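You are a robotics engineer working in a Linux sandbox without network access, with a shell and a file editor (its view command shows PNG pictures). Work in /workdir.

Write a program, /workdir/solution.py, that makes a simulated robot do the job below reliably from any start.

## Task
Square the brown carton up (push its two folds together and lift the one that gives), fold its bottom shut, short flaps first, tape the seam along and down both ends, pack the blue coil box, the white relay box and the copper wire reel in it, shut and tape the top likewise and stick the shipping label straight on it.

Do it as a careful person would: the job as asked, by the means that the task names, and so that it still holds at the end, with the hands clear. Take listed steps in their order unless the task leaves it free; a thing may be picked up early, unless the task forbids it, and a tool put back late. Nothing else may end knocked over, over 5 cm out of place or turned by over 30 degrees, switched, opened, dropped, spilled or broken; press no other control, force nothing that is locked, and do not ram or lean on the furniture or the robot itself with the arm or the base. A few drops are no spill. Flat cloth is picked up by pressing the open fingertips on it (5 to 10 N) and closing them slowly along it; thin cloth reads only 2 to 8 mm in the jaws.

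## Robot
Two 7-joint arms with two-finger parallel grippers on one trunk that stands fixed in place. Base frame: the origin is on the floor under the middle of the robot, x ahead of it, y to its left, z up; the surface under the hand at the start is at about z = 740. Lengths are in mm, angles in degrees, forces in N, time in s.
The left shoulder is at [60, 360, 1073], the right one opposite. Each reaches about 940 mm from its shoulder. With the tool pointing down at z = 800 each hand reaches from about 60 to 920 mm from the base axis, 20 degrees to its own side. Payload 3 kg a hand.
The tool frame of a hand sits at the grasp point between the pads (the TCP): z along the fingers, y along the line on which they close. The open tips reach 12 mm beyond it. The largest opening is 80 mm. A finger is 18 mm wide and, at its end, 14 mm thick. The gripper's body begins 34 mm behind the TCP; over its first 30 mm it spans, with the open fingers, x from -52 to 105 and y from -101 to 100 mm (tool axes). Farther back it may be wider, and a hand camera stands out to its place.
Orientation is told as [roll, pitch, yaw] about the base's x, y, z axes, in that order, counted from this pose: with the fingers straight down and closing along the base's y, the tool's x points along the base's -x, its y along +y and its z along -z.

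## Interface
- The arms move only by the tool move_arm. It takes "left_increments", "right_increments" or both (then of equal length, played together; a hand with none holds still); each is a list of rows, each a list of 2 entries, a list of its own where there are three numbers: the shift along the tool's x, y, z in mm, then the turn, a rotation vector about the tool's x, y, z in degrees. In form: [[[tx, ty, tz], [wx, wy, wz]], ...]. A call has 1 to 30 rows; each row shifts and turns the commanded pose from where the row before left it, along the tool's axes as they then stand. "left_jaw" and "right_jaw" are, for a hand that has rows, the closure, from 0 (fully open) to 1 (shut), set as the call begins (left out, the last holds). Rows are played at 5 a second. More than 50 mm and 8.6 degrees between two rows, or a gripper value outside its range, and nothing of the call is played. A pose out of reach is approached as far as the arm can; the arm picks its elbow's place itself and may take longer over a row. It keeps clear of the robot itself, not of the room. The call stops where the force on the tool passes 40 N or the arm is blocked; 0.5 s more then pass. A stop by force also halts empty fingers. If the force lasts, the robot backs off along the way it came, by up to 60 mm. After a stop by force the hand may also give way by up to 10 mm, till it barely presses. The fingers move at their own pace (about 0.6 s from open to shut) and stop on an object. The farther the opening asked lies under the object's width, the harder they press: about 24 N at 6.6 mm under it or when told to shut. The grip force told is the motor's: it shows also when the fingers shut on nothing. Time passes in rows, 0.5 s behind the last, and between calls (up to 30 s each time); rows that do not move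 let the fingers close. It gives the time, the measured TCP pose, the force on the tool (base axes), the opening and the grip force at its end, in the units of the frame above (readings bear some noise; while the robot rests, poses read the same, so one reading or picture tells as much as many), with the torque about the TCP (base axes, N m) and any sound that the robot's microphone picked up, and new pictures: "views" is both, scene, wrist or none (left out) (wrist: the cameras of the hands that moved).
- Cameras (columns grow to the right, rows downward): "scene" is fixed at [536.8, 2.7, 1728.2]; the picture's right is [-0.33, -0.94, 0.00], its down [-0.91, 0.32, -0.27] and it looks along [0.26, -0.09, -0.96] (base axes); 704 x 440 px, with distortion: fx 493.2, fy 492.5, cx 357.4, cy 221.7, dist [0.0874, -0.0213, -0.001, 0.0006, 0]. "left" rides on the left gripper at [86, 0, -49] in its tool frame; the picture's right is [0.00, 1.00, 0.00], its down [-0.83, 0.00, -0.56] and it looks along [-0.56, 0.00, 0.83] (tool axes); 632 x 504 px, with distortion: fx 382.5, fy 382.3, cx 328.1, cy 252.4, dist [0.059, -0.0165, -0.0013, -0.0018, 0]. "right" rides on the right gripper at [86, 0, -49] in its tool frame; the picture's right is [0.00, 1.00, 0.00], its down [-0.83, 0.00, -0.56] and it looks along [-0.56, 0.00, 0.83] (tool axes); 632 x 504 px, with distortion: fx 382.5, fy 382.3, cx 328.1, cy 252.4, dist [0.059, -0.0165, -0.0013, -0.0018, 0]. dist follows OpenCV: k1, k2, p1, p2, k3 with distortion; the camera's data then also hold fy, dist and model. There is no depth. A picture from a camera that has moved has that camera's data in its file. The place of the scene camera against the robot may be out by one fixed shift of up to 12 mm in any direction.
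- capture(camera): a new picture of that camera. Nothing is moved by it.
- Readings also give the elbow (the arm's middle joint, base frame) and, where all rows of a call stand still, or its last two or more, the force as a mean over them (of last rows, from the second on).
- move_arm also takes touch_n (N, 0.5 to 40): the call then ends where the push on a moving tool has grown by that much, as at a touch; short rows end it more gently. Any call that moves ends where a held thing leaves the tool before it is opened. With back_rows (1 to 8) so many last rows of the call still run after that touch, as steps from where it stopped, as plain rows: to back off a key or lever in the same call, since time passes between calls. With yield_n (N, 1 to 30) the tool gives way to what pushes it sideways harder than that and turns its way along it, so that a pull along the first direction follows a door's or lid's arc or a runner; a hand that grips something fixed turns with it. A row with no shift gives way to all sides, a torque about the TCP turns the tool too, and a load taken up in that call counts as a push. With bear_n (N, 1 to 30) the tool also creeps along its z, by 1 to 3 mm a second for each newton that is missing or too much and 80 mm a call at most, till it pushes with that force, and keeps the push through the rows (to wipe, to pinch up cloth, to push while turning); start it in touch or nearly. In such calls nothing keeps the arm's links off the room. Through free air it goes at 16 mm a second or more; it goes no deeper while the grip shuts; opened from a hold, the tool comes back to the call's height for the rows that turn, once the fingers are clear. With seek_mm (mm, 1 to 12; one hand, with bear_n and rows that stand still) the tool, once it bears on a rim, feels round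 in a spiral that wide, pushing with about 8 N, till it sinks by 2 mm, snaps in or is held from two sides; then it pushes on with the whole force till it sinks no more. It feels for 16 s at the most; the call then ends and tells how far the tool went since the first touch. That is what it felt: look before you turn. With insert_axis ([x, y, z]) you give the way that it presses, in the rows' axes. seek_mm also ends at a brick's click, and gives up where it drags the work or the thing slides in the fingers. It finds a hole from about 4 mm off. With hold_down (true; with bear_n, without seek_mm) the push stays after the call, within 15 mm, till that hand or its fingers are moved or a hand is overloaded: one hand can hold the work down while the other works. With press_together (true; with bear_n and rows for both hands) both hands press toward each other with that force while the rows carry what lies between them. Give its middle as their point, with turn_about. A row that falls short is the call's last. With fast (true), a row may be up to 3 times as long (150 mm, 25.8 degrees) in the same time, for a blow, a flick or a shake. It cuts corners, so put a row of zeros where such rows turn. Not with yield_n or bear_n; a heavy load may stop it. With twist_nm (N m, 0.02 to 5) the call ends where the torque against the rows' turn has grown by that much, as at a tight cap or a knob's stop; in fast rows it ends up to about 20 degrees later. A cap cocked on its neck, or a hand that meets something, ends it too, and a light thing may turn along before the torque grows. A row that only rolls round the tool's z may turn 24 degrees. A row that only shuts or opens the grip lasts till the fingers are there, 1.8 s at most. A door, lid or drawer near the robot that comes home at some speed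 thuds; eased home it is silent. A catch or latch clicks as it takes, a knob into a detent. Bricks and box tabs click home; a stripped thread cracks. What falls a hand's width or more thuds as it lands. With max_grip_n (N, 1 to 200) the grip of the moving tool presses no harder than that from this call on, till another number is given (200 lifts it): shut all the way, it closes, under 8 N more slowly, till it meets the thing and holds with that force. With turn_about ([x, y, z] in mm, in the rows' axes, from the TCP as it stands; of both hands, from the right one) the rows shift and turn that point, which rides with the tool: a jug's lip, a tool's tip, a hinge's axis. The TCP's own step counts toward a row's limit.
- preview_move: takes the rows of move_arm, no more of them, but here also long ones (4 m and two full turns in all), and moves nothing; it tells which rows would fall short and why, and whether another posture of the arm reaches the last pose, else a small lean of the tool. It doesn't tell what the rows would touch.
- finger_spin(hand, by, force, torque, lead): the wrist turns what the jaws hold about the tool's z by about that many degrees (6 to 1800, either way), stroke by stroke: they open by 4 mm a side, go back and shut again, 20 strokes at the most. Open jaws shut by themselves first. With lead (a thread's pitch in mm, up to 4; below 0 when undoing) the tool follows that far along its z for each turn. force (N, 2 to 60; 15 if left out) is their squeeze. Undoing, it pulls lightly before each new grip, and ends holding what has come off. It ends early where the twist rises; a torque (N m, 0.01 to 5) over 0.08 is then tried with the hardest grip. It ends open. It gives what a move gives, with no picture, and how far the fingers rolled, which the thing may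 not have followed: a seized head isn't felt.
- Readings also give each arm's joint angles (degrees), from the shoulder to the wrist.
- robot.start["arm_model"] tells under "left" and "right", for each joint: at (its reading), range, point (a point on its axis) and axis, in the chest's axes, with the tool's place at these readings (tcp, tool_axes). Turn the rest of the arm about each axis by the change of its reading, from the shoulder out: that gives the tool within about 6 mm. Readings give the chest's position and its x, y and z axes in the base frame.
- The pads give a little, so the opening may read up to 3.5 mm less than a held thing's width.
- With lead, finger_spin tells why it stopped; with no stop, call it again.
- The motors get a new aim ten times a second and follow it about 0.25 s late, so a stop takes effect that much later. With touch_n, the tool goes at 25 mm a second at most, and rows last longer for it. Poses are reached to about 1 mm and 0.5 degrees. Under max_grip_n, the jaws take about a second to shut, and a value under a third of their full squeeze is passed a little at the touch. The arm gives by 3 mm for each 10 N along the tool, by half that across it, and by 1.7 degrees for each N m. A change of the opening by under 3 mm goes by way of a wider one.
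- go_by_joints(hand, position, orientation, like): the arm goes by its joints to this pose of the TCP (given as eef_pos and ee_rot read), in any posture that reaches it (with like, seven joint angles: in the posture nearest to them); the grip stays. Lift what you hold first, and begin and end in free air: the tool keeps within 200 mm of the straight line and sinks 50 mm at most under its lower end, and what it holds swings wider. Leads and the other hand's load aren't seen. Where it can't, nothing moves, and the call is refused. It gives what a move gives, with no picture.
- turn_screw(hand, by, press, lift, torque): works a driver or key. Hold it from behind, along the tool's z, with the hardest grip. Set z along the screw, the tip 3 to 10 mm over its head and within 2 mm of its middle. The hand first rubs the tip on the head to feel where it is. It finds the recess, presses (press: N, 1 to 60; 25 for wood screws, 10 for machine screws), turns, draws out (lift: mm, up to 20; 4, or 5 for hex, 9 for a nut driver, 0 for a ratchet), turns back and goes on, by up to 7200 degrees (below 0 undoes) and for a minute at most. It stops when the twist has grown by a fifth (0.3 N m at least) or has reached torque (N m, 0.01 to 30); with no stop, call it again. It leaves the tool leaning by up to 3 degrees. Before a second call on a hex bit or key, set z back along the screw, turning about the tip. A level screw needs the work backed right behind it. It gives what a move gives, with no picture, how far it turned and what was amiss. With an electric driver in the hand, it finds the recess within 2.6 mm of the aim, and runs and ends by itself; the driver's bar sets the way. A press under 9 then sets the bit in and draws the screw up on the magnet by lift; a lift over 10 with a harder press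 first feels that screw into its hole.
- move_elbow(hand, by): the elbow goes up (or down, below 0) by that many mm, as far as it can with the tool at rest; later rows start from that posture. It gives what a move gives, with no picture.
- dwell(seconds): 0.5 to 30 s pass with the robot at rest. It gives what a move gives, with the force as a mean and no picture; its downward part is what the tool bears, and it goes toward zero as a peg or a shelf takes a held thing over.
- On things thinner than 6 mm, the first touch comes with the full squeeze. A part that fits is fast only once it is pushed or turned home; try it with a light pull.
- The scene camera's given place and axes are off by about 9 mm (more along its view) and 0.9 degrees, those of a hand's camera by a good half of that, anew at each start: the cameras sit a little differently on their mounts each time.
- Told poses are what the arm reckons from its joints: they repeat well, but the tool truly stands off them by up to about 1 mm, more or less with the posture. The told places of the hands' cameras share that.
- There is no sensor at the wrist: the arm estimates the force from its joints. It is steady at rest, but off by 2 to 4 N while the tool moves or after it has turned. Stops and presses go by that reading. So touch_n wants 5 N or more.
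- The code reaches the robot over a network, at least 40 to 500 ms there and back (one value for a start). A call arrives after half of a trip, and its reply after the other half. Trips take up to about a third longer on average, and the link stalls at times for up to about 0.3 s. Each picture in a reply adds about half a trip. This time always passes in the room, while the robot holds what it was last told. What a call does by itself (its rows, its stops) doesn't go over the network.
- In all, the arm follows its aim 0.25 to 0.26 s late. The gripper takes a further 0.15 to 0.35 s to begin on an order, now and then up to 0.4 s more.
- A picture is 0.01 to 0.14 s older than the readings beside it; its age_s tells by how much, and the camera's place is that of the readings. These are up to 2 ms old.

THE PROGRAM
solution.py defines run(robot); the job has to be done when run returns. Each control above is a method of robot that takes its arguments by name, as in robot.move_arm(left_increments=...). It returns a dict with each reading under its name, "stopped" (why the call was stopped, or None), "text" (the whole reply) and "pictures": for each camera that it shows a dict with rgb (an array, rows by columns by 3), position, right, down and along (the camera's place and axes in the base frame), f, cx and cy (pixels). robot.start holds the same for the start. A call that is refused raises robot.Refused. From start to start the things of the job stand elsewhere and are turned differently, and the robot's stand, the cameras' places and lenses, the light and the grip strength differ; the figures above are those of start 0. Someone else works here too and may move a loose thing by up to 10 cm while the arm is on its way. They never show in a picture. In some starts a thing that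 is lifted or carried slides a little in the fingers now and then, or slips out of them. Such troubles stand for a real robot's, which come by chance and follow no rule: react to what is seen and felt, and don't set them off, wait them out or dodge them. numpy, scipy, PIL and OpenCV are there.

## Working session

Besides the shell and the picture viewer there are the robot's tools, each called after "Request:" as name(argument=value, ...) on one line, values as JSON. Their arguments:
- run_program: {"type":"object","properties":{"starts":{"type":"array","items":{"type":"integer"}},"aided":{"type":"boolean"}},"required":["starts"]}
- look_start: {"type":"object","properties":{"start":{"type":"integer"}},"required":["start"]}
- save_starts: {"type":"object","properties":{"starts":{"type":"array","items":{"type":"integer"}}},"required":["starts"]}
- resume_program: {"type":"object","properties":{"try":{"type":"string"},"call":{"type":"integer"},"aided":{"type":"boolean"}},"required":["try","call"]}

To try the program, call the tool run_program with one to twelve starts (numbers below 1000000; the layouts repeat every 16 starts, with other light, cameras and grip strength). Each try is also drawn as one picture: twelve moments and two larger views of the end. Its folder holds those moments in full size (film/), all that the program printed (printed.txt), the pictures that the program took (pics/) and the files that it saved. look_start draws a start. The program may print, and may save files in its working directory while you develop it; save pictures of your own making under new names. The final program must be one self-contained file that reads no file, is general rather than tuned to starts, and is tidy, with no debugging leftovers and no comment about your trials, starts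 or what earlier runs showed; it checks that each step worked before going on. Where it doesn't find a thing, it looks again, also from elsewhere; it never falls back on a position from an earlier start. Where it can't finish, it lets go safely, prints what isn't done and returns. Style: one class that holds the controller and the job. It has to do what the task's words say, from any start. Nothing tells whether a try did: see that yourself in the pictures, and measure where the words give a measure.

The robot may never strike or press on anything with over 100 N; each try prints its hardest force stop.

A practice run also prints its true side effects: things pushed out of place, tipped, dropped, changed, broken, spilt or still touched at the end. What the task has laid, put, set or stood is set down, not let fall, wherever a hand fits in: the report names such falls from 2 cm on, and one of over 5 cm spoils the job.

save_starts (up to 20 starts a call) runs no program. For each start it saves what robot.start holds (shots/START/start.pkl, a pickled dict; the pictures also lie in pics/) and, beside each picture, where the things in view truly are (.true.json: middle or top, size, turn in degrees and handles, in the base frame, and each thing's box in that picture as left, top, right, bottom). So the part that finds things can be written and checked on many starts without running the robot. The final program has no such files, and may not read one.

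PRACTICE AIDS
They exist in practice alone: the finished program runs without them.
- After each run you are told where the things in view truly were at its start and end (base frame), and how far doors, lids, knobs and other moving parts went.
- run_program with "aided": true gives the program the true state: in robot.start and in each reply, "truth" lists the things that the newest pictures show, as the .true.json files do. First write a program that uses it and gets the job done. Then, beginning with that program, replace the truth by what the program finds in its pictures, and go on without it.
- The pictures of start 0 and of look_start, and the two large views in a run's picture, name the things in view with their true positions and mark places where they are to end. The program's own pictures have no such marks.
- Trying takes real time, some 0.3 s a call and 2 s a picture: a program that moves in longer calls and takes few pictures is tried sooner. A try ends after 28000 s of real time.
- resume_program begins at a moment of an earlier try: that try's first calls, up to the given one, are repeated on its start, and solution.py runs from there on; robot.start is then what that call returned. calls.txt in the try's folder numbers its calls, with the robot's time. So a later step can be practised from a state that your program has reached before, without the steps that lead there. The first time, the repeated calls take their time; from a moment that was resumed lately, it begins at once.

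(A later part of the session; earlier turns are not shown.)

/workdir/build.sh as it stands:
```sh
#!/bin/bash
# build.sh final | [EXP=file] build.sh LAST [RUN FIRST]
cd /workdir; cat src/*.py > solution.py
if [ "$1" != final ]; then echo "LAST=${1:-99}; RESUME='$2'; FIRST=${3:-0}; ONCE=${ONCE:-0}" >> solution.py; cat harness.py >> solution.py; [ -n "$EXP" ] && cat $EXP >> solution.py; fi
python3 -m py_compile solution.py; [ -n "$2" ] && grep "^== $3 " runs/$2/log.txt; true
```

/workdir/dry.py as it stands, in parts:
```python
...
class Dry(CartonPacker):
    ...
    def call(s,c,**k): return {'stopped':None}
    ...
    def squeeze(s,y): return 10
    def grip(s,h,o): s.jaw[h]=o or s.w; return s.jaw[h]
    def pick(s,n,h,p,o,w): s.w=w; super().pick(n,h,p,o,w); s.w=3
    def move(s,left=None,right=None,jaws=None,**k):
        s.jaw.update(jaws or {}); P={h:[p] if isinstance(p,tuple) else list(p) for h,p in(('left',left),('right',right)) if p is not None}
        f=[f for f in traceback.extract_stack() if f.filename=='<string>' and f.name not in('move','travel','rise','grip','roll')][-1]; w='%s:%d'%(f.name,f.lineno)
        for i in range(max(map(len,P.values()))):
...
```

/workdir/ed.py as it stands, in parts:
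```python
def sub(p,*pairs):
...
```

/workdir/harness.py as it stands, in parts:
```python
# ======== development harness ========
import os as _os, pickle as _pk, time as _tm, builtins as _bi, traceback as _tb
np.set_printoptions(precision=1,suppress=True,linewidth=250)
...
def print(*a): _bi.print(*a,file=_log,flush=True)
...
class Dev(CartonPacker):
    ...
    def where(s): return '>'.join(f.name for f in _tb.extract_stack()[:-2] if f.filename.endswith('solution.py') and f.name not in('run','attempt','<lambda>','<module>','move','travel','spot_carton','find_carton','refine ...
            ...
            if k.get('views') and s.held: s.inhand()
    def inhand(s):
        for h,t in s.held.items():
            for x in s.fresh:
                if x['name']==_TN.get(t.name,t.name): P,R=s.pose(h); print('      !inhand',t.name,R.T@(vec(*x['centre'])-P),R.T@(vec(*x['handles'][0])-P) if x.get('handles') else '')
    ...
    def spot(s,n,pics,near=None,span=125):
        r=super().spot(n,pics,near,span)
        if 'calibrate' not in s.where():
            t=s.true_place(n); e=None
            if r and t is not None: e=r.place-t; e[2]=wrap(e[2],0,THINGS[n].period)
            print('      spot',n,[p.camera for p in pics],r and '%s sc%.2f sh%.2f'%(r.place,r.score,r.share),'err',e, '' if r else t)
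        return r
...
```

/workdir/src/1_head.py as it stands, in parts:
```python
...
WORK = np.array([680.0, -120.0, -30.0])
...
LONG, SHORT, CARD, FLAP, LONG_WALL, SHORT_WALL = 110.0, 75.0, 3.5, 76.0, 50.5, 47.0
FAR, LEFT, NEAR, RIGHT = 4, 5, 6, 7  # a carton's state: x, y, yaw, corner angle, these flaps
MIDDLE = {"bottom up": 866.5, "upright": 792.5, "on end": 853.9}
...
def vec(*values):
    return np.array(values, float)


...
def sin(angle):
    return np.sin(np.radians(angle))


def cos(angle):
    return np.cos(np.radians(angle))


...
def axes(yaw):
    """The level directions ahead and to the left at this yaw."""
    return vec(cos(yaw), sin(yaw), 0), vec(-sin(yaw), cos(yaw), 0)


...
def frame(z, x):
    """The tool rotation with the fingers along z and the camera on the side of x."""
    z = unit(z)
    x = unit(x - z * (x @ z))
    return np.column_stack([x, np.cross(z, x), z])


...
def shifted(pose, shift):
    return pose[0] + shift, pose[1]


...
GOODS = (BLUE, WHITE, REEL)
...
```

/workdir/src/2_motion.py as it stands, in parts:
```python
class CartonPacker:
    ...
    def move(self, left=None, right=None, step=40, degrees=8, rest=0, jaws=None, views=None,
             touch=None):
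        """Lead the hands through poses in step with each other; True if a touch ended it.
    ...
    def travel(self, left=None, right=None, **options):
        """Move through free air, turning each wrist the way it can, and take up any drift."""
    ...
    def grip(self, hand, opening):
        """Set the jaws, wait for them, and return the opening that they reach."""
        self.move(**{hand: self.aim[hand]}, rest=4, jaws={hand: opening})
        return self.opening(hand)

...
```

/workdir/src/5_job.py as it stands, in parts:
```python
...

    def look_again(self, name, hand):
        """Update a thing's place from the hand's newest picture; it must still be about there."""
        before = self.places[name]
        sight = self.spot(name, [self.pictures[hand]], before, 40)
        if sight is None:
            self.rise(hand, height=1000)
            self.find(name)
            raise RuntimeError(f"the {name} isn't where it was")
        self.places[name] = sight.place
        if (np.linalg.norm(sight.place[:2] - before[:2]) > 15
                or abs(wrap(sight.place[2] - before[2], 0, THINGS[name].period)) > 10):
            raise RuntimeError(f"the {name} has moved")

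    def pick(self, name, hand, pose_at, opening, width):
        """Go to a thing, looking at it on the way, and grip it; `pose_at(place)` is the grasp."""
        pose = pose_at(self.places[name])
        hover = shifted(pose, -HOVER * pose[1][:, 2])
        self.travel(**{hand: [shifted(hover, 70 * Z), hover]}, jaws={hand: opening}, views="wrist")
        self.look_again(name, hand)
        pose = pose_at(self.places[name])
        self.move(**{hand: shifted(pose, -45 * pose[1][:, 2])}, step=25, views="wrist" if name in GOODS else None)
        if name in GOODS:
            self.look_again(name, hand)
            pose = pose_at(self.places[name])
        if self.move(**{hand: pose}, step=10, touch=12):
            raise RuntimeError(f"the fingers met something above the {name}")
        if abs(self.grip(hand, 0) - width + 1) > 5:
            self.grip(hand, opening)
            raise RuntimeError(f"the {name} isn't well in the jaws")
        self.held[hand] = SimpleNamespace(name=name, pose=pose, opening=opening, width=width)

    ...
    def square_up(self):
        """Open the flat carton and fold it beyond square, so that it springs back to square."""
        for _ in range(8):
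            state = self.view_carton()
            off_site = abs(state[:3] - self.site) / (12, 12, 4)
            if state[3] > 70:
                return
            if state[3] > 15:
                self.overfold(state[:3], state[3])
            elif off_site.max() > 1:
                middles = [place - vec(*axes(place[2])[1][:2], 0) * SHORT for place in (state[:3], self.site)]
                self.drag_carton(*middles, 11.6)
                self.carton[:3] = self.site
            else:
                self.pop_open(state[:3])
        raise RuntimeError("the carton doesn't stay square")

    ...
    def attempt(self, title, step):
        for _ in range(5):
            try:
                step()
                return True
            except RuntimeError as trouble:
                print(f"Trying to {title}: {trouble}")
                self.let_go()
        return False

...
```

```bash
cd /workdir && cat > /tmp/e.py <<'EOF'
from ed import sub
sub('5', ('            if (abs(start[:3] - WORK) < (12, 12, 3)).all():', '            self.carton[:3] = WORK\n'), '''            if (abs(start[:3] - WORK) < (18, 18, 6)).all():
                return
            angle = np.clip(start[RIGHT], -60, 30)

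            def pose(progress, radius=58):
                place = start[:3] + (WORK - start[:3]) * progress
                s, w = axes(place[2])
                along = Z * cos(angle) + w * sin(angle)
                hinge = vec(*place[:2], MIDDLE[self.stance] + LONG_WALL + 1) - w * (SHORT + CARD / 2)
                return hinge + radius * along, frame(-along, -s)

            self.travel(right=[shifted(pose(0, 110), 40 * Z), pose(0, 110), pose(0)], jaws={"right": 56})
            if self.grip("right", 0) < 0.5:
                raise RuntimeError("the flap isn't in the jaws")
            self.move(right=[pose(k) for k in np.linspace(0.2, 1, 5)], step=15, degrees=5)
            self.grip("right", 40)
            self.move(right=[pose(1, 110), shifted(pose(1, 110), 40 * Z)])
''')
EOF
cat ed.py; sed -n '/def align/,/^    def splay/p' src/5_job.py | tail -8
```

```text
def sub(p,*pairs):
    import glob
    p=glob.glob('/workdir/src/%s*'%p)[0] if len(p)==1 else '/workdir/'+p
    s=open(p).read()
    for a,b in zip(pairs[::2],pairs[1::2]):
        try:
            if isinstance(a,tuple):
                i=s.index(a[0]); k=s.index(a[1],i) if a[1] else len(s); s=s[:i]+b+s[k:]
            else:
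                s.index(a); s=s.replace(a,b)
        except ValueError: print('NOT FOUND',p,repr(a)[:150])
    open(p,'w').write(s)
                raise RuntimeError("the flap isn't in the jaws")
            self.move(right=[pose(k, 1) for k in np.linspace(0.2, 1, 5)], step=15, degrees=5)
            self.grip("right", 40)
            self.move(right=pose(1, 90))
            self.carton[:3] = WORK
        raise RuntimeError("the carton doesn't stay at the working place")

    def splay(self, left_flap, right_flap):
```

```bash
cd /workdir && cat >> /tmp/e.py <<'EOF'
sub('5', '''    def look_again(self, name, hand):
''', '''    def look_again(self, name, hand, tolerance=15):
''', '''before[:2]) > 15
''', '''before[:2]) > tolerance
''', '''        if name in GOODS:
            self.look_again(name, hand)
''', '''        if name in GOODS:
            self.look_again(name, hand, 6)
''', '''        for _ in range(5):
            try:
                step()''', '''        for _ in range(8):
            try:
                step()''')
sub('harness.py', '''    def inhand(s):''', '''    def grip(s,h,o):
        if o==0 and s.where().split('>')[-1]=='pick':
            n=_sys._getframe(1).f_locals['name']; s.call('capture',camera=h); print('      !atgrip'); s.spot(n,[s.pictures[h]],s.places[n],40)
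        return super().grip(h,o)
    def inhand(s):''', 'import os as _os,', 'import sys as _sys, os as _os,')
EOF
./py /tmp/e.py; sed -n '/def align/,/^    def splay/p' src/5_job.py | tail -12; ./py dry.py 0 | grep -i align; ONCE=4 ./build.sh 10
```

```text
                return hinge + radius * along, frame(-along, -s)

            self.travel(right=[shifted(pose(0, 110), 40 * Z), pose(0, 110), pose(0)], jaws={"right": 56})
            if self.grip("right", 0) < 0.5:
                raise RuntimeError("the flap isn't in the jaws")
            self.move(right=[pose(k) for k in np.linspace(0.2, 1, 5)], step=15, degrees=5)
            self.grip("right", 40)
            self.move(right=[pose(1, 110), shifted(pose(1, 110), 40 * Z)])
            self.carton[:3] = WORK
        raise RuntimeError("the carton doesn't stay at the working place")

    def splay(self, left_flap, right_flap):
Traceback (most recent call last):
  File "/workdir/dry.py", line 48, in <module>
    for k,v in dry(int(a)).items(): A[k][a]=v
               ~~~^^^^^^^^
  File "/workdir/dry.py", line 37, in dry
    j0=layout(L); j=Dry(j0.robot); vars(j).update(vars(j0)); j.R={}; j.jaw={'left':80,'right':80}; j.w=3; j.park(*HANDS); j.make_room()
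                                                                                                                          ~~~~~~~~~~~^^
  File "<string>", line 1292, in make_room
  File "<string>", line 1262, in arrange
  File "<string>", line 1227, in shift_good
  File "/workdir/dry.py", line 19, in pick
    def pick(s,n,h,p,o,w): s.w=w; super().pick(n,h,p,o,w); s.w=3
                                  ~~~~~~~~~~~~^^^^^^^^^^^
  File "<string>", line 1201, in pick
TypeError: Dry.look_again() takes 3 positional arguments but 4 were given
```

Request:
run_program(starts=[0,1,3,4,5,7,8,10,11,12,14,15], aided=true)

```text
start 0: the program ran to its end; ended at 1116 s after 385 calls; force stops 5, the hardest at 53 N; side effects: none; picture: runs/059_start0/film.png
truly, at the start (base frame, mm): brown carton middle [740.0, -120.0, 742.0], turned -90.0 degrees; blue coil box middle [613.0, 32.0, 758.0], turned -2.0 degrees; brown carton inside top [695.0, -120.0, 818.0], turned -90.0 degrees; white relay box middle [879.0, 40.0, 757.0], turned -95.0 degrees; copper wire reel middle [665.0, 240.0, 760.0], turned -168.0 degrees; shipping label middle [843.0, 185.0, 815.0], turned -90.0 degrees; brown carton back bottom flap middle [651.0, -270.0, 751.0], turned to 0.0 degrees (shut 90.0, open 0.0); brown carton back wall middle [740.0, -270.0, 751.0], turned to 178.0 degrees (shut 90.0, open 0.0); brown carton front bottom flap middle [651.0, -120.0, 742.0], turned to 0.0 degrees (shut 90.0, open 0.0); brown carton back top flap middle [829.0, -270.0, 751.0], turned to 0.0 degrees (shut 90.0, open 0.0); brown carton left bottom flap middle [655.0, -85.0, 748.0], turned to 0.0 degrees (shut 90.0, open 0.0); red tape gun middle [764.0, -491.0, 769.0], turned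 10.0 degrees; brown carton left wall middle [740.0, -85.0, 748.0], turned to 2.0 degrees (shut 90.0, open 0.0); brown carton front top flap middle [829.0, -120.0, 742.0], turned to 0.0 degrees (shut 90.0, open 0.0); brown carton left top flap middle [825.0, -85.0, 748.0], turned to 0.0 degrees (shut 90.0, open 0.0)
truly, at the end (base frame, mm): brown carton middle [638.0, -191.0, 792.0], turned 146.0 degrees; shipping label middle [699.0, -91.0, 845.0], turned -124.0 degrees
truly, parts that move: brown carton back bottom flap turns from 90 (shut) to 0 (open) degrees: 0 at the start, -106.5 to 90.3 on the way, 90 at the end; brown carton back wall turns from 90 (shut) to 0 (open) degrees: 178 at the start, 45 to 178 on the way, 92.6 at the end; brown carton front bottom flap turns from 90 (shut) to 0 (open) degrees: 0 at the start, -116.8 to 91 on the way, 90 at the end; brown carton back top flap turns from 90 (shut) to 0 (open) degrees: 0 at the start, -105.9 to 90.3 on the way, 90.2 at the end; brown carton left bottom flap turns from 90 (shut) to 0 (open) degrees: 0 at the start, 0 to 125.8 on the way, 89.7 at the end; brown carton left wall turns from 90 (shut) to 0 (open) degrees: 2 at the start, 2 to 135 on the way, 87.4 at the end; brown carton front top flap turns from 90 (shut) to 0 (open) degrees: 0 at the start, -107.6 to 90.3 on the way, 90.2 at the end; brown carton left top flap turns from 90 (shut) to 0 (open) degrees: 0 at the start, -110.1 to 122.3 on the way, 89.9 at the end

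start 1: the program ran to its end; ended at 957 s after 368 calls; force stops 0; side effects: none; picture: runs/059_start1/film.png
truly, at the start (base frame, mm): brown carton middle [726.0, -207.0, 742.0], turned -89.0 degrees; blue coil box middle [679.0, -17.0, 758.0], turned 115.0 degrees; brown carton inside top [682.0, -207.0, 818.0], turned -89.0 degrees; white relay box middle [628.0, 133.0, 757.0], turned 42.0 degrees; copper wire reel middle [811.0, -6.0, 760.0], turned 145.0 degrees; shipping label middle [823.0, 175.0, 815.0], turned -109.0 degrees; brown carton back bottom flap middle [640.0, -358.0, 751.0], turned to 0.0 degrees (shut 90.0, open 0.0); brown carton right bottom flap middle [644.0, -393.0, 744.0], turned to -0.0 degrees (shut 90.0, open 0.0); brown carton front bottom flap middle [637.0, -208.0, 742.0], turned to 0.0 degrees (shut 90.0, open 0.0); brown carton back wall middle [729.0, -357.0, 751.0], turned to 178.0 degrees (shut 90.0, open 0.0); brown carton left bottom flap middle [641.0, -173.0, 748.0], turned to 0.0 degrees (shut 90.0, open 0.0); label feeder middle [855.0, 165.0, 777.0], turned -109.0 degrees; masking tape middle [790.0, 355.0, 752.0], turned -90.0 degrees; brown carton left wall middle [726.0, -172.0, 748.0], turned to 2.0 degrees (shut 90.0, open 0.0); brown carton back top flap middle [818.0, -355.0, 751.0], turned to 0.0 degrees (shut 90.0, open 0.0); red tape gun middle [767.0, -580.0, 769.0], turned -8.0 degrees
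truly, at the end (base frame, mm): brown carton middle [636.0, -195.0, 792.0], turned 146.0 degrees; shipping label middle [693.0, -95.0, 845.0], turned -124.0 degrees; brown carton right top flap middle [617.0, -87.0, 839.0], turned to 89.9 degrees (shut 90.0, open 0.0); brown carton back top flap middle [696.0, -96.0, 843.0], turned to 90.2 degrees (shut 90.0, open 0.0); brown carton front top flap middle [658.0, -163.0, 843.0], turned to 90.2 degrees (shut 90.0, open 0.0); brown carton back wall middle [718.0, -64.0, 792.0], turned to 92.5 degrees (shut 90.0, open 0.0); brown carton right wall middle [585.0, -66.0, 792.0], turned to 87.5 degrees (shut 90.0, open 0.0); brown carton left top flap middle [737.0, -172.0, 839.0], turned to 89.9 degrees (shut 90.0, open 0.0); brown carton right bottom flap middle [617.0, -87.0, 745.0], turned to 89.7 degrees (shut 90.0, open 0.0); brown carton back bottom flap middle [696.0, -96.0, 742.0], turned to 90.0 degrees (shut 90.0, open 0.0); label feeder middle [855.0, 165.0, 777.0], turned -109.0 degrees; brown carton left wall middle [769.0, -192.0, 792.0], turned to 87.5 degrees (shut 90.0, open 0.0); masking tape middle [790.0, 355.0, 752.0], turned -90.0 degrees
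truly, parts that move: brown carton back bottom flap turns from 90 (shut) to 0 (open) degrees: 0 at the start, -106.7 to 90.3 on the way, 90 at the end; brown carton right bottom flap turns from 90 (shut) to 0 (open) degrees: -0 at the start, -0 to 116.9 on the way, 89.7 at the end; brown carton front bottom flap turns from 90 (shut) to 0 (open) degrees: 0 at the start, -107.4 to 90.3 on the way, 90 at the end; brown carton back wall turns from 90 (shut) to 0 (open) degrees: 178 at the start, 45.1 to 178 on the way, 92.5 at the end; brown carton left bottom flap turns from 90 (shut) to 0 (open) degrees: 0 at the start, 0 to 129.2 on the way, 89.7 at the end; brown carton left wall turns from 90 (shut) to 0 (open) degrees: 2 at the start, 2 to 134.9 on the way, 87.5 at the end; brown carton back top flap turns from 90 (shut) to 0 (open) degrees: 0 at the start, -108.1 to 90.3 on the way, 90.2 at the end; brown carton front top flap turns from 90 (shut) to 0 (open) degrees: 0 at the start, -108.4 to 90.3 on the way, 90.2 at the end

start 3: the program ran to its end; ended at 601 s after 221 calls; force stops 0; side effects: none; picture: runs/059_start3/film.png
truly, at the start (base frame, mm): brown carton middle [740.0, -220.0, 742.0], turned -90.0 degrees; blue coil box middle [718.0, -38.0, 758.0], turned -81.0 degrees; brown carton inside top [695.0, -220.0, 818.0], turned -90.0 degrees; white relay box middle [611.0, 3.0, 757.0], turned -130.0 degrees; copper wire reel middle [660.0, 231.0, 760.0], turned 88.0 degrees; shipping label middle [843.0, 85.0, 815.0], turned -90.0 degrees; brown carton front bottom flap middle [651.0, -220.0, 742.0], turned to 0.0 degrees (shut 90.0, open 0.0); brown carton back bottom flap middle [651.0, -370.0, 751.0], turned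 to 0.0 degrees (shut 90.0, open 0.0); brown carton left bottom flap middle [655.0, -185.0, 748.0], turned to 0.0 degrees (shut 90.0, open 0.0); brown carton right bottom flap middle [655.0, -405.0, 744.0], turned to -0.0 degrees (shut 90.0, open 0.0); masking tape middle [790.0, 305.0, 752.0], turned -90.0 degrees; label feeder middle [876.0, 85.0, 777.0], turned -90.0 degrees; brown carton left wall middle [740.0, -185.0, 748.0], turned to 2.0 degrees (shut 90.0, open 0.0); brown carton back wall middle [740.0, -370.0, 751.0], turned to 178.0 degrees (shut 90.0, open 0.0)
truly, at the end (base frame, mm): brown carton middle [640.0, -190.0, 792.0], turned 148.0 degrees; blue coil box middle [752.0, -140.0, 765.0], turned 58.0 degrees; brown carton inside top [681.0, -125.0, 748.0], turned 148.0 degrees; white relay box middle [661.0, 331.0, 757.0], turned -120.0 degrees; copper wire reel middle [660.0, 231.0, 760.0], turned 88.0 degrees; shipping label middle [843.0, 85.0, 815.0], turned -90.0 degrees; brown carton front top flap middle [623.0, -217.0, 864.0], turned to -56.1 degrees (shut 90.0, open 0.0)
truly, parts that move: brown carton front bottom flap turns from 90 (shut) to 0 (open) degrees: 0 at the start, -106.2 to 90.8 on the way, 90.1 at the end; brown carton back bottom flap turns from 90 (shut) to 0 (open) degrees: 0 at the start, -107.8 to 90.3 on the way, 90 at the end; brown carton left bottom flap turns from 90 (shut) to 0 (open) degrees: 0 at the start, 0 to 122.8 on the way, 89.8 at the end; brown carton right bottom flap turns from 90 (shut) to 0 (open) degrees: -0 at the start, -0 to 121.8 on the way, 89.8 at the end; brown carton left wall turns from 90 (shut) to 0 (open) degrees: 2 at the start, 2 to 135 on the way, 87.5 at the end; brown carton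 back wall turns from 90 (shut) to 0 (open) degrees: 178 at the start, 45 to 178 on the way, 92.5 at the end; brown carton back top flap turns from 90 (shut) to 0 (open) degrees: 0 at the start, -108 to 3.4 on the way, -55.7 at the end; brown carton front top flap turns from 90 (shut) to 0 (open) degrees: 0 at the start, -109.1 to 1.5 on the way, -56.1 at the end

start 4: the program ran to its end; ended at 621 s after 236 calls; force stops 0; side effects: none; picture: runs/059_start4/film.png
truly, at the start (base frame, mm): brown carton middle [740.0, -270.0, 742.0], turned -90.0 degrees; blue coil box middle [662.0, 25.0, 758.0], turned 101.0 degrees; brown carton inside top [695.0, -270.0, 818.0], turned -90.0 degrees; white relay box middle [737.0, -101.0, 757.0], turned 116.0 degrees; copper wire reel middle [640.0, 178.0, 760.0], turned -68.0 degrees; shipping label middle [843.0, 35.0, 815.0], turned -90.0 degrees; brown carton back bottom flap middle [651.0, -420.0, 751.0], turned to 0.0 degrees (shut 90.0, open 0.0); brown carton front bottom flap middle [651.0, -270.0, 742.0], turned to 0.0 degrees (shut 90.0, open 0.0); brown carton left bottom flap middle [655.0, -235.0, 748.0], turned to 0.0 degrees (shut 90.0, open 0.0); brown carton right bottom flap middle [655.0, -455.0, 744.0], turned to -0.0 degrees (shut 90.0, open 0.0); brown carton back wall middle [740.0, -420.0, 751.0], turned to 178.0 degrees (shut 90.0, open 0.0); brown carton left wall middle [740.0, -235.0, 748.0], turned to 2.0 degrees (shut 90.0, open 0.0); masking tape middle [790.0, 255.0, 752.0], turned -90.0 degrees
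truly, at the end (base frame, mm): brown carton middle [641.0, -191.0, 792.0], turned 148.0 degrees; blue coil box middle [751.0, -139.0, 765.0], turned -123.0 degrees; brown carton inside top [681.0, -126.0, 748.0], turned 148.0 degrees; white relay box middle [721.0, 165.0, 757.0], turned 0.0 degrees; copper wire reel middle [640.0, 178.0, 760.0], turned -68.0 degrees; shipping label middle [843.0, 35.0, 815.0], turned -90.0 degrees; brown carton front top flap middle [625.0, -218.0, 865.0], turned to -55.0 degrees (shut 90.0, open 0.0)
truly, parts that move: brown carton back bottom flap turns from 90 (shut) to 0 (open) degrees: 0 at the start, -105.3 to 90.3 on the way, 90 at the end; brown carton front bottom flap turns from 90 (shut) to 0 (open) degrees: 0 at the start, -107.1 to 90.9 on the way, 90.1 at the end; brown carton left bottom flap turns from 90 (shut) to 0 (open) degrees: 0 at the start, 0 to 125.4 on the way, 89.8 at the end; brown carton right bottom flap turns from 90 (shut) to 0 (open) degrees: -0 at the start, -0 to 119.9 on the way, 89.8 at the end; brown carton back wall turns from 90 (shut) to 0 (open) degrees: 178 at the start, 45 to 178 on the way, 92.5 at the end; brown carton left wall turns from 90 (shut) to 0 (open) degrees: 2 at the start, 2 to 135 on the way, 87.5 at the end; brown carton left top flap turns from 90 (shut) to 0 (open) degrees: 0 at the start, -107.7 to 1.4 on the way, -54.7 at the end; brown carton front top flap turns from 90 (shut) to 0 (open) degrees: 0 at the start, -108 to 1.4 on the way, -55 at the end

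start 5: the program ran to its end; ended at 839 s after 328 calls; force stops 0; side effects: none; picture: runs/059_start5/film.png
truly, at the start (base frame, mm): brown carton middle [799.0, -300.0, 742.0], turned -95.0 degrees; blue coil box middle [705.0, -53.0, 758.0], turned -149.0 degrees; brown carton inside top [755.0, -296.0, 818.0], turned -95.0 degrees; white relay box middle [641.0, 225.0, 757.0], turned 54.0 degrees; copper wire reel middle [701.0, 53.0, 760.0], turned -165.0 degrees; shipping label middle [854.0, 15.0, 815.0], turned -101.0 degrees; brown carton back bottom flap middle [698.0, -442.0, 751.0], turned to 0.0 degrees (shut 90.0, open 0.0); brown carton right bottom flap middle [699.0, -477.0, 744.0], turned to -0.0 degrees (shut 90.0, open 0.0); brown carton front bottom flap middle [711.0, -292.0, 742.0], turned to 0.0 degrees (shut 90.0, open 0.0); brown carton left bottom flap middle [718.0, -258.0, 748.0], turned to 0.0 degrees (shut 90.0, open 0.0); brown carton back wall middle [786.0, -450.0, 751.0], turned to 178.0 degrees (shut 90.0, open 0.0); brown carton left wall middle [803.0, -265.0, 748.0], turned to 2.0 degrees (shut 90.0, open 0.0); brown carton back top flap middle [875.0, -457.0, 751.0], turned to 0.0 degrees (shut 90.0, open 0.0); red tape gun middle [762.0, -648.0, 769.0], turned 12.0 degrees; masking tape middle [790.0, 255.0, 752.0], turned -90.0 degrees; brown carton front top flap middle [888.0, -308.0, 742.0], turned to 0.0 degrees (shut 90.0, open 0.0)
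truly, at the end (base frame, mm): brown carton middle [639.0, -190.0, 792.0], turned 149.0 degrees; shipping label middle [697.0, -91.0, 845.0], turned -122.0 degrees
truly, parts that move: brown carton back bottom flap turns from 90 (shut) to 0 (open) degrees: 0 at the start, -104.9 to 90.3 on the way, 90 at the end; brown carton right bottom flap turns from 90 (shut) to 0 (open) degrees: -0 at the start, -0 to 120.3 on the way, 89.7 at the end; brown carton front bottom flap turns from 90 (shut) to 0 (open) degrees: 0 at the start, -109.6 to 90.6 on the way, 90 at the end; brown carton left bottom flap turns from 90 (shut) to 0 (open) degrees: 0 at the start, 0 to 122.7 on the way, 89.7 at the end; brown carton back wall turns from 90 (shut) to 0 (open) degrees: 178 at the start, 45 to 178 on the way, 90.6 at the end; brown carton left wall turns from 90 (shut) to 0 (open) degrees: 2 at the start, 2 to 135 on the way, 89.4 at the end; brown carton back top flap turns from 90 (shut) to 0 (open) degrees: 0 at the start, -105.9 to 90.3 on the way, 90.3 at the end; brown carton front top flap turns from 90 (shut) to 0 (open) degrees: 0 at the start, -108.7 to 91 on the way, 90.2 at the end

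start 7: the program ran to its end; ended at 874 s after 316 calls; force stops 0; side effects: blue coil box was let fall 2 cm into its place; white relay box was let fall 3 cm into its place; picture: runs/059_start7/film.png
truly, at the start (base frame, mm): brown carton middle [755.0, -190.0, 742.0], turned -91.0 degrees; blue coil box middle [750.0, 56.0, 758.0], turned 56.0 degrees; brown carton inside top [711.0, -189.0, 818.0], turned -91.0 degrees; white relay box middle [638.0, 22.0, 757.0], turned 57.0 degrees; copper wire reel middle [737.0, 239.0, 760.0], turned -55.0 degrees; shipping label middle [843.0, 135.0, 815.0], turned -90.0 degrees; brown carton front bottom flap middle [667.0, -188.0, 742.0], turned to 0.0 degrees (shut 90.0, open 0.0); brown carton left bottom flap middle [671.0, -153.0, 748.0], turned to 0.0 degrees (shut 90.0, open 0.0); brown carton back bottom flap middle [665.0, -338.0, 751.0], turned to 0.0 degrees (shut 90.0, open 0.0); brown carton right bottom flap middle [668.0, -373.0, 744.0], turned to -0.0 degrees (shut 90.0, open 0.0); masking tape middle [790.0, 355.0, 752.0], turned -90.0 degrees; brown carton left wall middle [756.0, -155.0, 748.0], turned to 2.0 degrees (shut 90.0, open 0.0); brown carton back wall middle [753.0, -340.0, 751.0], turned to 178.0 degrees (shut 90.0, open 0.0); label feeder middle [876.0, 135.0, 777.0], turned -90.0 degrees; brown carton left top flap middle [841.0, -156.0, 748.0], turned to 0.0 degrees (shut 90.0, open 0.0); brown carton front top flap middle [844.0, -191.0, 742.0], turned to 0.0 degrees (shut 90.0, open 0.0)
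truly, at the end (base frame, mm): brown carton middle [632.0, -194.0, 792.0], turned 146.0 degrees; shipping label middle [692.0, -97.0, 845.0], turned -124.0 degrees
truly, parts that move: brown carton front bottom flap turns from 90 (shut) to 0 (open) degrees: 0 at the start, -107.6 to 90.3 on the way, 90 at the end; brown carton left bottom flap turns from 90 (shut) to 0 (open) degrees: 0 at the start, 0 to 123.2 on the way, 89.7 at the end; brown carton back bottom flap turns from 90 (shut) to 0 (open) degrees: 0 at the start, -104.2 to 90.3 on the way, 90 at the end; brown carton right bottom flap turns from 90 (shut) to 0 (open) degrees: -0 at the start, -0 to 119.2 on the way, 89.7 at the end; brown carton left wall turns from 90 (shut) to 0 (open) degrees: 2 at the start, 2 to 134.9 on the way, 87.5 at the end; brown carton back wall turns from 90 (shut) to 0 (open) degrees: 178 at the start, 45.1 to 178 on the way, 92.5 at the end; brown carton left top flap turns from 90 (shut) to 0 (open) degrees: 0 at the start, -109 to 122 on the way, 89.9 at the end; brown carton front top flap turns from 90 (shut) to 0 (open) degrees: 0 at the start, -106.7 to 90.5 on the way, 90.2 at the end

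start 8: the program ran to its end; ended at 475 s after 200 calls; force stops 0; side effects: none; picture: runs/059_start8/film.png
truly, at the start (base frame, mm): brown carton middle [708.0, -200.0, 742.0], turned -84.0 degrees; blue coil box middle [688.0, -14.0, 758.0], turned 74.0 degrees; brown carton inside top [664.0, -204.0, 818.0], turned -84.0 degrees; white relay box middle [717.0, 99.0, 757.0], turned 113.0 degrees; copper wire reel middle [805.0, 26.0, 760.0], turned 61.0 degrees; shipping label middle [845.0, 146.0, 815.0], turned -83.0 degrees; label feeder middle [877.0, 150.0, 777.0], turned -83.0 degrees; masking tape middle [790.0, 355.0, 752.0], turned -90.0 degrees; brown carton back bottom flap middle [635.0, -358.0, 751.0], turned to 0.0 degrees (shut 90.0, open 0.0); brown carton right bottom flap middle [643.0, -392.0, 744.0], turned to -0.0 degrees (shut 90.0, open 0.0); brown carton front bottom flap middle [620.0, -209.0, 742.0], turned to 0.0 degrees (shut 90.0, open 0.0); brown carton left bottom flap middle [620.0, -173.0, 748.0], turned to 0.0 degrees (shut 90.0, open 0.0); brown carton back wall middle [724.0, -349.0, 751.0], turned to 178.0 degrees (shut 90.0, open 0.0); brown carton left wall middle [705.0, -165.0, 748.0], turned to 2.0 degrees (shut 90.0, open 0.0); brown carton back top flap middle [812.0, -340.0, 751.0], turned to 0.0 degrees (shut 90.0, open 0.0); brown carton front top flap middle [797.0, -190.0, 742.0], turned to 0.0 degrees (shut 90.0, open 0.0)
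truly, at the end (base frame, mm): brown carton middle [651.0, -278.0, 854.0], turned 92.0 degrees; blue coil box middle [648.0, 360.0, 758.0], turned -150.0 degrees; white relay box middle [631.0, 179.0, 757.0], turned 120.0 degrees; copper wire reel middle [660.0, 270.0, 760.0], turned 61.0 degrees; brown carton right wall middle [648.0, -196.0, 965.0], turned to 87.5 degrees (shut 90.0, open 0.0); brown carton right top flap middle [733.0, -193.0, 965.0], turned to -0.0 degrees (shut 90.0, open 0.0); brown carton back wall middle [645.0, -124.0, 853.0], turned to 92.5 degrees (shut 90.0, open 0.0); brown carton right bottom flap middle [601.0, -198.0, 927.0], turned to 89.9 degrees (shut 90.0, open 0.0); brown carton back top flap middle [734.0, -122.0, 853.0], turned to 0.7 degrees (shut 90.0, open 0.0); brown carton front top flap middle [740.0, -274.0, 854.0], turned to 0.7 degrees (shut 90.0, open 0.0); brown carton back bottom flap middle [596.0, -164.0, 855.0], turned to 90.1 degrees (shut 90.0, open 0.0); brown carton front bottom flap middle [599.0, -242.0, 852.0], turned to 90.2 degrees (shut 90.0, open 0.0); red tape gun middle [737.0, -579.0, 769.0], turned 13.0 degrees; label feeder middle [877.0, 150.0, 777.0], turned -83.0 degrees; leaflet middle [1049.0, -301.0, 873.0], turned -99.0 degrees
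truly, parts that move: brown carton back bottom flap turns from 90 (shut) to 0 (open) degrees: 0 at the start, -108.7 to 90.3 on the way, 90.1 at the end; brown carton right bottom flap turns from 90 (shut) to 0 (open) degrees: -0 at the start, -0 to 121.4 on the way, 89.9 at the end; brown carton front bottom flap turns from 90 (shut) to 0 (open) degrees: 0 at the start, -106.9 to 90.3 on the way, 90.2 at the end; brown carton left bottom flap turns from 90 (shut) to 0 (open) degrees: 0 at the start, 0 to 122.7 on the way, 89.9 at the end; brown carton back wall turns from 90 (shut) to 0 (open) degrees: 178 at the start, 45 to 178 on the way, 92.5 at the end; brown carton left wall turns from 90 (shut) to 0 (open) degrees: 2 at the start, 2 to 135 on the way, 87.5 at the end; brown carton back top flap turns from 90 (shut) to 0 (open) degrees: 0 at the start, -0.4 to 2.6 on the way, 0.7 at the end; brown carton front top flap turns from 90 (shut) to 0 (open) degrees: 0 at the start, -0.8 to 1.9 on the way, 0.7 at the end

start 10: the program ran to its end; ended at 219 s after 76 calls; force stops 0; side effects: none; picture: runs/059_start10/film.png
truly, at the start (base frame, mm): brown carton middle [712.0, -24.0, 742.0], turned -81.0 degrees; blue coil box middle [664.0, 168.0, 758.0], turned -26.0 degrees; brown carton inside top [668.0, -31.0, 818.0], turned -81.0 degrees; white relay box middle [626.0, 300.0, 757.0], turned -56.0 degrees; copper wire reel middle [708.0, 259.0, 760.0], turned -98.0 degrees; shipping label middle [869.0, 104.0, 815.0], turned -75.0 degrees; brown carton back bottom flap middle [647.0, -185.0, 751.0], turned to 0.0 degrees (shut 90.0, open 0.0); brown carton front bottom flap middle [624.0, -37.0, 742.0], turned to 0.0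 degrees (shut 90.0, open 0.0); brown carton back wall middle [735.0, -172.0, 751.0], turned to 178.0 degrees (shut 90.0, open 0.0); brown carton left bottom flap middle [623.0, -2.0, 748.0], turned to 0.0 degrees (shut 90.0, open 0.0); brown carton left wall middle [707.0, 11.0, 748.0], turned to 2.0 degrees (shut 90.0, open 0.0); masking tape middle [790.0, 405.0, 752.0], turned -90.0 degrees; brown carton back top flap middle [823.0, -158.0, 751.0], turned to 0.0 degrees (shut 90.0, open 0.0); red tape gun middle [764.0, -393.0, 769.0], turned 33.0 degrees; brown carton front top flap middle [800.0, -10.0, 742.0], turned to 0.0 degrees (shut 90.0, open 0.0); brown carton left top flap middle [791.0, 24.0, 748.0], turned to 0.0 degrees (shut 90.0, open 0.0)
truly, at the end (base frame, mm): brown carton middle [582.0, -130.0, 866.0], turned -90.0 degrees; brown carton inside top [659.0, -130.0, 911.0], turned -90.0 degrees; white relay box middle [626.0, 300.0, 757.0], turned -56.0 degrees; shipping label middle [869.0, 104.0, 815.0], turned -75.0 degrees; brown carton front bottom flap middle [582.0, -130.0, 955.0], turned to 0.1 degrees (shut 90.0, open 0.0); brown carton right bottom flap middle [659.0, -242.0, 951.0], turned to -0.0 degrees (shut 90.0, open 0.0); brown carton left bottom flap middle [658.0, -18.0, 951.0], turned to 0.0 degrees (shut 90.0, open 0.0); brown carton back bottom flap middle [736.0, -130.0, 955.0], turned to 0.0 degrees (shut 90.0, open 0.0); brown carton right wall middle [659.0, -242.0, 866.0], turned to 89.7 degrees (shut 90.0, open 0.0); brown carton left wall middle [658.0, -18.0, 866.0], turned to 89.7 degrees (shut 90.0, open 0.0); brown carton back wall middle [736.0, -130.0, 866.0], turned to 90.3 degrees (shut 90.0, open 0.0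); brown carton front top flap middle [582.0, -130.0, 778.0], turned to 0.0 degrees (shut 90.0, open 0.0); brown carton right top flap middle [659.0, -242.0, 782.0], turned to -0.0 degrees (shut 90.0, open 0.0); brown carton left top flap middle [658.0, -18.0, 782.0], turned to 0.0 degrees (shut 90.0, open 0.0); brown carton back top flap middle [735.0, -130.0, 778.0], turned to 0.3 degrees (shut 90.0, open 0.0); red tape gun middle [764.0, -393.0, 769.0], turned 33.0 degrees
truly, parts that move: brown carton back bottom flap turns from 90 (shut) to 0 (open) degrees: 0 at the start, 0 to 0 on the way, 0 at the end; brown carton front bottom flap turns from 90 (shut) to 0 (open) degrees: 0 at the start, 0 to 0.1 on the way, 0.1 at the end; brown carton back wall turns from 90 (shut) to 0 (open) degrees: 178 at the start, 45 to 178 on the way, 90.3 at the end; brown carton left bottom flap turns from 90 (shut) to 0 (open) degrees: 0 at the start, 0 to 0 on the way, 0 at the end; brown carton left wall turns from 90 (shut) to 0 (open) degrees: 2 at the start, 2 to 135 on the way, 89.7 at the end; brown carton back top flap turns from 90 (shut) to 0 (open) degrees: 0 at the start, 0 to 0.5 on the way, 0.3 at the end; brown carton front top flap turns from 90 (shut) to 0 (open) degrees: 0 at the start, 0 to 0.1 on the way, 0 at the end; brown carton left top flap turns from 90 (shut) to 0 (open) degrees: 0 at the start, 0 to 0 on the way, 0 at the end

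start 11: the program ran to its end; ended at 853 s after 330 calls; force stops 0; side effects: none; picture: runs/059_start11/film.png
truly, at the start (base frame, mm): brown carton middle [669.0, -51.0, 742.0], turned -77.0 degrees; blue coil box middle [650.0, 156.0, 758.0], turned 42.0 degrees; brown carton inside top [626.0, -61.0, 818.0], turned -77.0 degrees; white relay box middle [591.0, 306.0, 757.0], turned -117.0 degrees; copper wire reel middle [674.0, 356.0, 760.0], turned 20.0 degrees; shipping label middle [852.0, 178.0, 815.0], turned -92.0 degrees; brown carton left bottom flap middle [578.0, -36.0, 748.0], turned to 0.0 degrees (shut 90.0, open 0.0); brown carton front bottom flap middle [583.0, -71.0, 742.0], turned to 0.0 degrees (shut 90.0, open 0.0); brown carton back bottom flap middle [617.0, -217.0, 751.0], turned to 0.0 degrees (shut 90.0, open 0.0); brown carton left wall middle [661.0, -16.0, 748.0], turned to 2.0 degrees (shut 90.0, open 0.0); brown carton back wall middle [704.0, -196.0, 751.0], turned to 178.0 degrees (shut 90.0, open 0.0); masking tape middle [790.0, 405.0, 752.0], turned -90.0 degrees; brown carton left top flap middle [743.0, 3.0, 748.0], turned to 0.0 degrees (shut 90.0, open 0.0); brown carton front top flap middle [755.0, -30.0, 742.0], turned to 0.0 degrees (shut 90.0, open 0.0); brown carton back top flap middle [790.0, -176.0, 751.0], turned to 0.0 degrees (shut 90.0, open 0.0); label feeder middle [885.0, 176.0, 777.0], turned -92.0 degrees
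truly, at the end (base frame, mm): brown carton middle [637.0, -192.0, 792.0], turned 146.0 degrees; shipping label middle [698.0, -92.0, 845.0], turned -124.0 degrees
truly, parts that move: brown carton left bottom flap turns from 90 (shut) to 0 (open) degrees: 0 at the start, 0 to 123.6 on the way, 89.7 at the end; brown carton front bottom flap turns from 90 (shut) to 0 (open) degrees: 0 at the start, -108.7 to 90.3 on the way, 90 at the end; brown carton back bottom flap turns from 90 (shut) to 0 (open) degrees: 0 at the start, -106 to 90.3 on the way, 90 at the end; brown carton left wall turns from 90 (shut) to 0 (open) degrees: 2 at the start, 2 to 135 on the way, 87.4 at the end; brown carton back wall turns from 90 (shut) to 0 (open) degrees: 178 at the start, 45 to 178 on the way, 92.6 at the end; brown carton left top flap turns from 90 (shut) to 0 (open) degrees: 0 at the start, -110.8 to 122.8 on the way, 89.9 at the end; brown carton front top flap turns from 90 (shut) to 0 (open) degrees: 0 at the start, -108.8 to 90.5 on the way, 90.2 at the end; brown carton back top flap turns from 90 (shut) to 0 (open) degrees: 0 at the start, -105.6 to 90.3 on the way, 90.2 at the end

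start 12: the program ran to its end; ended at 710 s after 284 calls; force stops 0; side effects: sp carton back top is still touched; sp carton front top is still touched; picture: runs/059_start12/film.png
truly, at the start (base frame, mm): brown carton middle [740.0, -111.0, 742.0], turned -97.0 degrees; blue coil box middle [676.0, 106.0, 758.0], turned -125.0 degrees; brown carton inside top [696.0, -106.0, 818.0], turned -97.0 degrees; white relay box middle [779.0, 104.0, 757.0], turned 92.0 degrees; copper wire reel middle [835.0, 250.0, 760.0], turned -150.0 degrees; shipping label middle [893.0, 112.0, 815.0], turned -105.0 degrees; brown carton back bottom flap middle [633.0, -249.0, 751.0], turned to 0.0 degrees (shut 90.0, open 0.0); brown carton front bottom flap middle [652.0, -100.0, 742.0], turned to 0.0 degrees (shut 90.0, open 0.0); brown carton left bottom flap middle [660.0, -66.0, 748.0], turned to 0.0 degrees (shut 90.0, open 0.0); brown carton back wall middle [721.0, -260.0, 751.0], turned to 178.0 degrees (shut 90.0, open 0.0); brown carton left wall middle [744.0, -76.0, 748.0], turned to 2.0 degrees (shut 90.0, open 0.0); brown carton back top flap middle [809.0, -271.0, 751.0], turned to 0.0 degrees (shut 90.0, open 0.0); brown carton front top flap middle [828.0, -122.0, 742.0], turned to 0.0 degrees (shut 90.0, open 0.0)
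truly, at the end (base frame, mm): brown carton middle [640.0, -196.0, 792.0], turned 147.0 degrees; shipping label middle [893.0, 112.0, 815.0], turned -105.0 degrees; brown carton right top flap middle [618.0, -88.0, 839.0], turned to 90.0 degrees (shut 90.0, open 0.0); brown carton right wall middle [586.0, -68.0, 792.0], turned to 87.5 degrees (shut 90.0, open 0.0); brown carton back top flap middle [698.0, -95.0, 843.0], turned to 90.3 degrees (shut 90.0, open 0.0); brown carton front top flap middle [661.0, -164.0, 843.0], turned to 90.3 degrees (shut 90.0, open 0.0); brown carton back wall middle [719.0, -63.0, 792.0], turned to 92.5 degrees (shut 90.0, open 0.0); brown carton front bottom flap middle [661.0, -164.0, 742.0], turned to 90.0 degrees (shut 90.0, open 0.0); brown carton left top flap middle [740.0, -171.0, 839.0], turned to 90.0 degrees (shut 90.0, open 0.0); brown carton left wall middle [773.0, -190.0, 792.0], turned to 87.5 degrees (shut 90.0, open 0.0); label feeder middle [925.0, 104.0, 777.0], turned -105.0 degrees; red tape gun middle [955.0, -261.0, 767.0], turned -68.0 degrees
truly, parts that move: brown carton back bottom flap turns from 90 (shut) to 0 (open) degrees: 0 at the start, -104.4 to 90.3 on the way, 90.1 at the end; brown carton front bottom flap turns from 90 (shut) to 0 (open) degrees: 0 at the start, -106.9 to 90.9 on the way, 90 at the end; brown carton left bottom flap turns from 90 (shut) to 0 (open) degrees: 0 at the start, 0 to 122.7 on the way, 89.7 at the end; brown carton back wall turns from 90 (shut) to 0 (open) degrees: 178 at the start, 45 to 178 on the way, 92.5 at the end; brown carton left wall turns from 90 (shut) to 0 (open) degrees: 2 at the start, 2 to 135 on the way, 87.5 at the end; brown carton back top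 flap turns from 90 (shut) to 0 (open) degrees: 0 at the start, -105.6 to 90.3 on the way, 90.3 at the end; brown carton front top flap turns from 90 (shut) to 0 (open) degrees: 0 at the start, -108.1 to 90.5 on the way, 90.3 at the end; brown carton left top flap turns from 90 (shut) to 0 (open) degrees: 0 at the start, -109.4 to 119.9 on the way, 90 at the end

start 14: the program ran to its end; ended at 895 s after 343 calls; force stops 0; side effects: none; picture: runs/059_start14/film.png
truly, at the start (base frame, mm): brown carton middle [723.0, -142.0, 742.0], turned -83.0 degrees; blue coil box middle [715.0, 79.0, 758.0], turned -171.0 degrees; brown carton inside top [679.0, -148.0, 818.0], turned -83.0 degrees; white relay box middle [692.0, 269.0, 757.0], turned -22.0 degrees; copper wire reel middle [904.0, 272.0, 760.0], turned 87.0 degrees; shipping label middle [886.0, 103.0, 815.0], turned -99.0 degrees; brown carton back bottom flap middle [654.0, -302.0, 751.0], turned to 0.0 degrees (shut 90.0, open 0.0); brown carton front bottom flap middle [635.0, -154.0, 742.0], turned to 0.0 degrees (shut 90.0, open 0.0); brown carton left bottom flap middle [635.0, -118.0, 748.0], turned to 0.0 degrees (shut 90.0, open 0.0); brown carton back wall middle [742.0, -291.0, 751.0], turned to 178.0 degrees (shut 90.0, open 0.0); brown carton left wall middle [719.0, -107.0, 748.0], turned to 2.0 degrees (shut 90.0, open 0.0); brown carton back top flap middle [830.0, -280.0, 751.0], turned to 0.0 degrees (shut 90.0, open 0.0); brown carton front top flap middle [811.0, -131.0, 742.0], turned to 0.0 degrees (shut 90.0, open 0.0); brown carton left top flap middle [803.0, -97.0, 748.0], turned to 0.0 degrees (shut 90.0, open 0.0)
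truly, at the end (base frame, mm): brown carton middle [639.0, -192.0, 792.0], turned 146.0 degrees; shipping label middle [699.0, -92.0, 845.0], turned -124.0 degrees
truly, parts that move: brown carton back bottom flap turns from 90 (shut) to 0 (open) degrees: 0 at the start, -107.2 to 90.3 on the way, 90 at the end; brown carton front bottom flap turns from 90 (shut) to 0 (open) degrees: 0 at the start, -106.7 to 90.9 on the way, 90 at the end; brown carton left bottom flap turns from 90 (shut) to 0 (open) degrees: 0 at the start, 0 to 127.1 on the way, 89.7 at the end; brown carton back wall turns from 90 (shut) to 0 (open) degrees: 178 at the start, 45 to 178 on the way, 92.6 at the end; brown carton left wall turns from 90 (shut) to 0 (open) degrees: 2 at the start, 2 to 135 on the way, 87.4 at the end; brown carton back top flap turns from 90 (shut) to 0 (open) degrees: 0 at the start, -107.1 to 90.3 on the way, 90.2 at the end; brown carton front top flap turns from 90 (shut) to 0 (open) degrees: 0 at the start, -108.4 to 90.6 on the way, 90.2 at the end; brown carton left top flap turns from 90 (shut) to 0 (open) degrees: 0 at the start, -110.3 to 122.7 on the way, 89.9 at the end

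start 15: the program ran to its end; ended at 881 s after 281 calls; force stops 0; side effects: blue coil box was let fall 2 cm into its place; picture: runs/059_start15/film.png
truly, at the start (base frame, mm): brown carton middle [678.0, -210.0, 742.0], turned -87.0 degrees; blue coil box middle [698.0, 84.0, 758.0], turned -157.0 degrees; brown carton inside top [634.0, -213.0, 818.0], turned -87.0 degrees; white relay box middle [665.0, -39.0, 757.0], turned 10.0 degrees; copper wire reel middle [669.0, 199.0, 760.0], turned 94.0 degrees; shipping label middle [827.0, 72.0, 815.0], turned -58.0 degrees; brown carton back bottom flap middle [598.0, -365.0, 751.0], turned to 0.0 degrees (shut 90.0, open 0.0); brown carton right bottom flap middle [604.0, -400.0, 744.0], turned to -0.0 degrees (shut 90.0, open 0.0); brown carton front bottom flap middle [589.0, -216.0, 742.0], turned to 0.0 degrees (shut 90.0, open 0.0); brown carton left bottom flap middle [591.0, -180.0, 748.0], turned to 0.0 degrees (shut 90.0, open 0.0); brown carton back wall middle [687.0, -360.0, 751.0], turned to 178.0 degrees (shut 90.0, open 0.0); brown carton left wall middle [676.0, -175.0, 748.0], turned to 2.0 degrees (shut 90.0, open 0.0); brown carton back top flap middle [776.0, -355.0, 751.0], turned to 0.0 degrees (shut 90.0, open 0.0); brown carton front top flap middle [767.0, -205.0, 742.0], turned to 0.0 degrees (shut 90.0, open 0.0); brown carton left top flap middle [761.0, -170.0, 748.0], turned to 0.0 degrees (shut 90.0, open 0.0); label feeder middle [855.0, 90.0, 777.0], turned -58.0 degrees
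truly, at the end (base frame, mm): brown carton middle [598.0, -255.0, 792.0], turned 147.0 degrees; shipping label middle [657.0, -153.0, 845.0], turned -122.0 degrees; brown carton front top flap middle [619.0, -223.0, 843.0], turned to 90.2 degrees (shut 90.0, open 0.0)
truly, parts that move: brown carton back bottom flap turns from 90 (shut) to 0 (open) degrees: 0 at the start, -105.1 to 90.3 on the way, 90 at the end; brown carton right bottom flap turns from 90 (shut) to 0 (open) degrees: -0 at the start, -0 to 123 on the way, 89.7 at the end; brown carton front bottom flap turns from 90 (shut) to 0 (open) degrees: 0 at the start, -109.4 to 90.9 on the way, 90 at the end; brown carton left bottom flap turns from 90 (shut) to 0 (open) degrees: 0 at the start, 0 to 122.3 on the way, 89.7 at the end; brown carton back wall turns from 90 (shut) to 0 (open) degrees: 178 at the start, 45 to 178 on the way, 92.3 at the end; brown carton left wall turns from 90 (shut) to 0 (open) degrees: 2 at the start, 2 to 135 on the way, 87.7 at the end; brown carton back top flap turns from 90 (shut) to 0 (open) degrees: 0 at the start, -106.8 to 90.3 on the way, 90.2 at the end; brown carton front top flap turns from 90 (shut) to 0 (open) degrees: 0 at the start, -107.4 to 90.5 on the way, 90.2 at the end
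```

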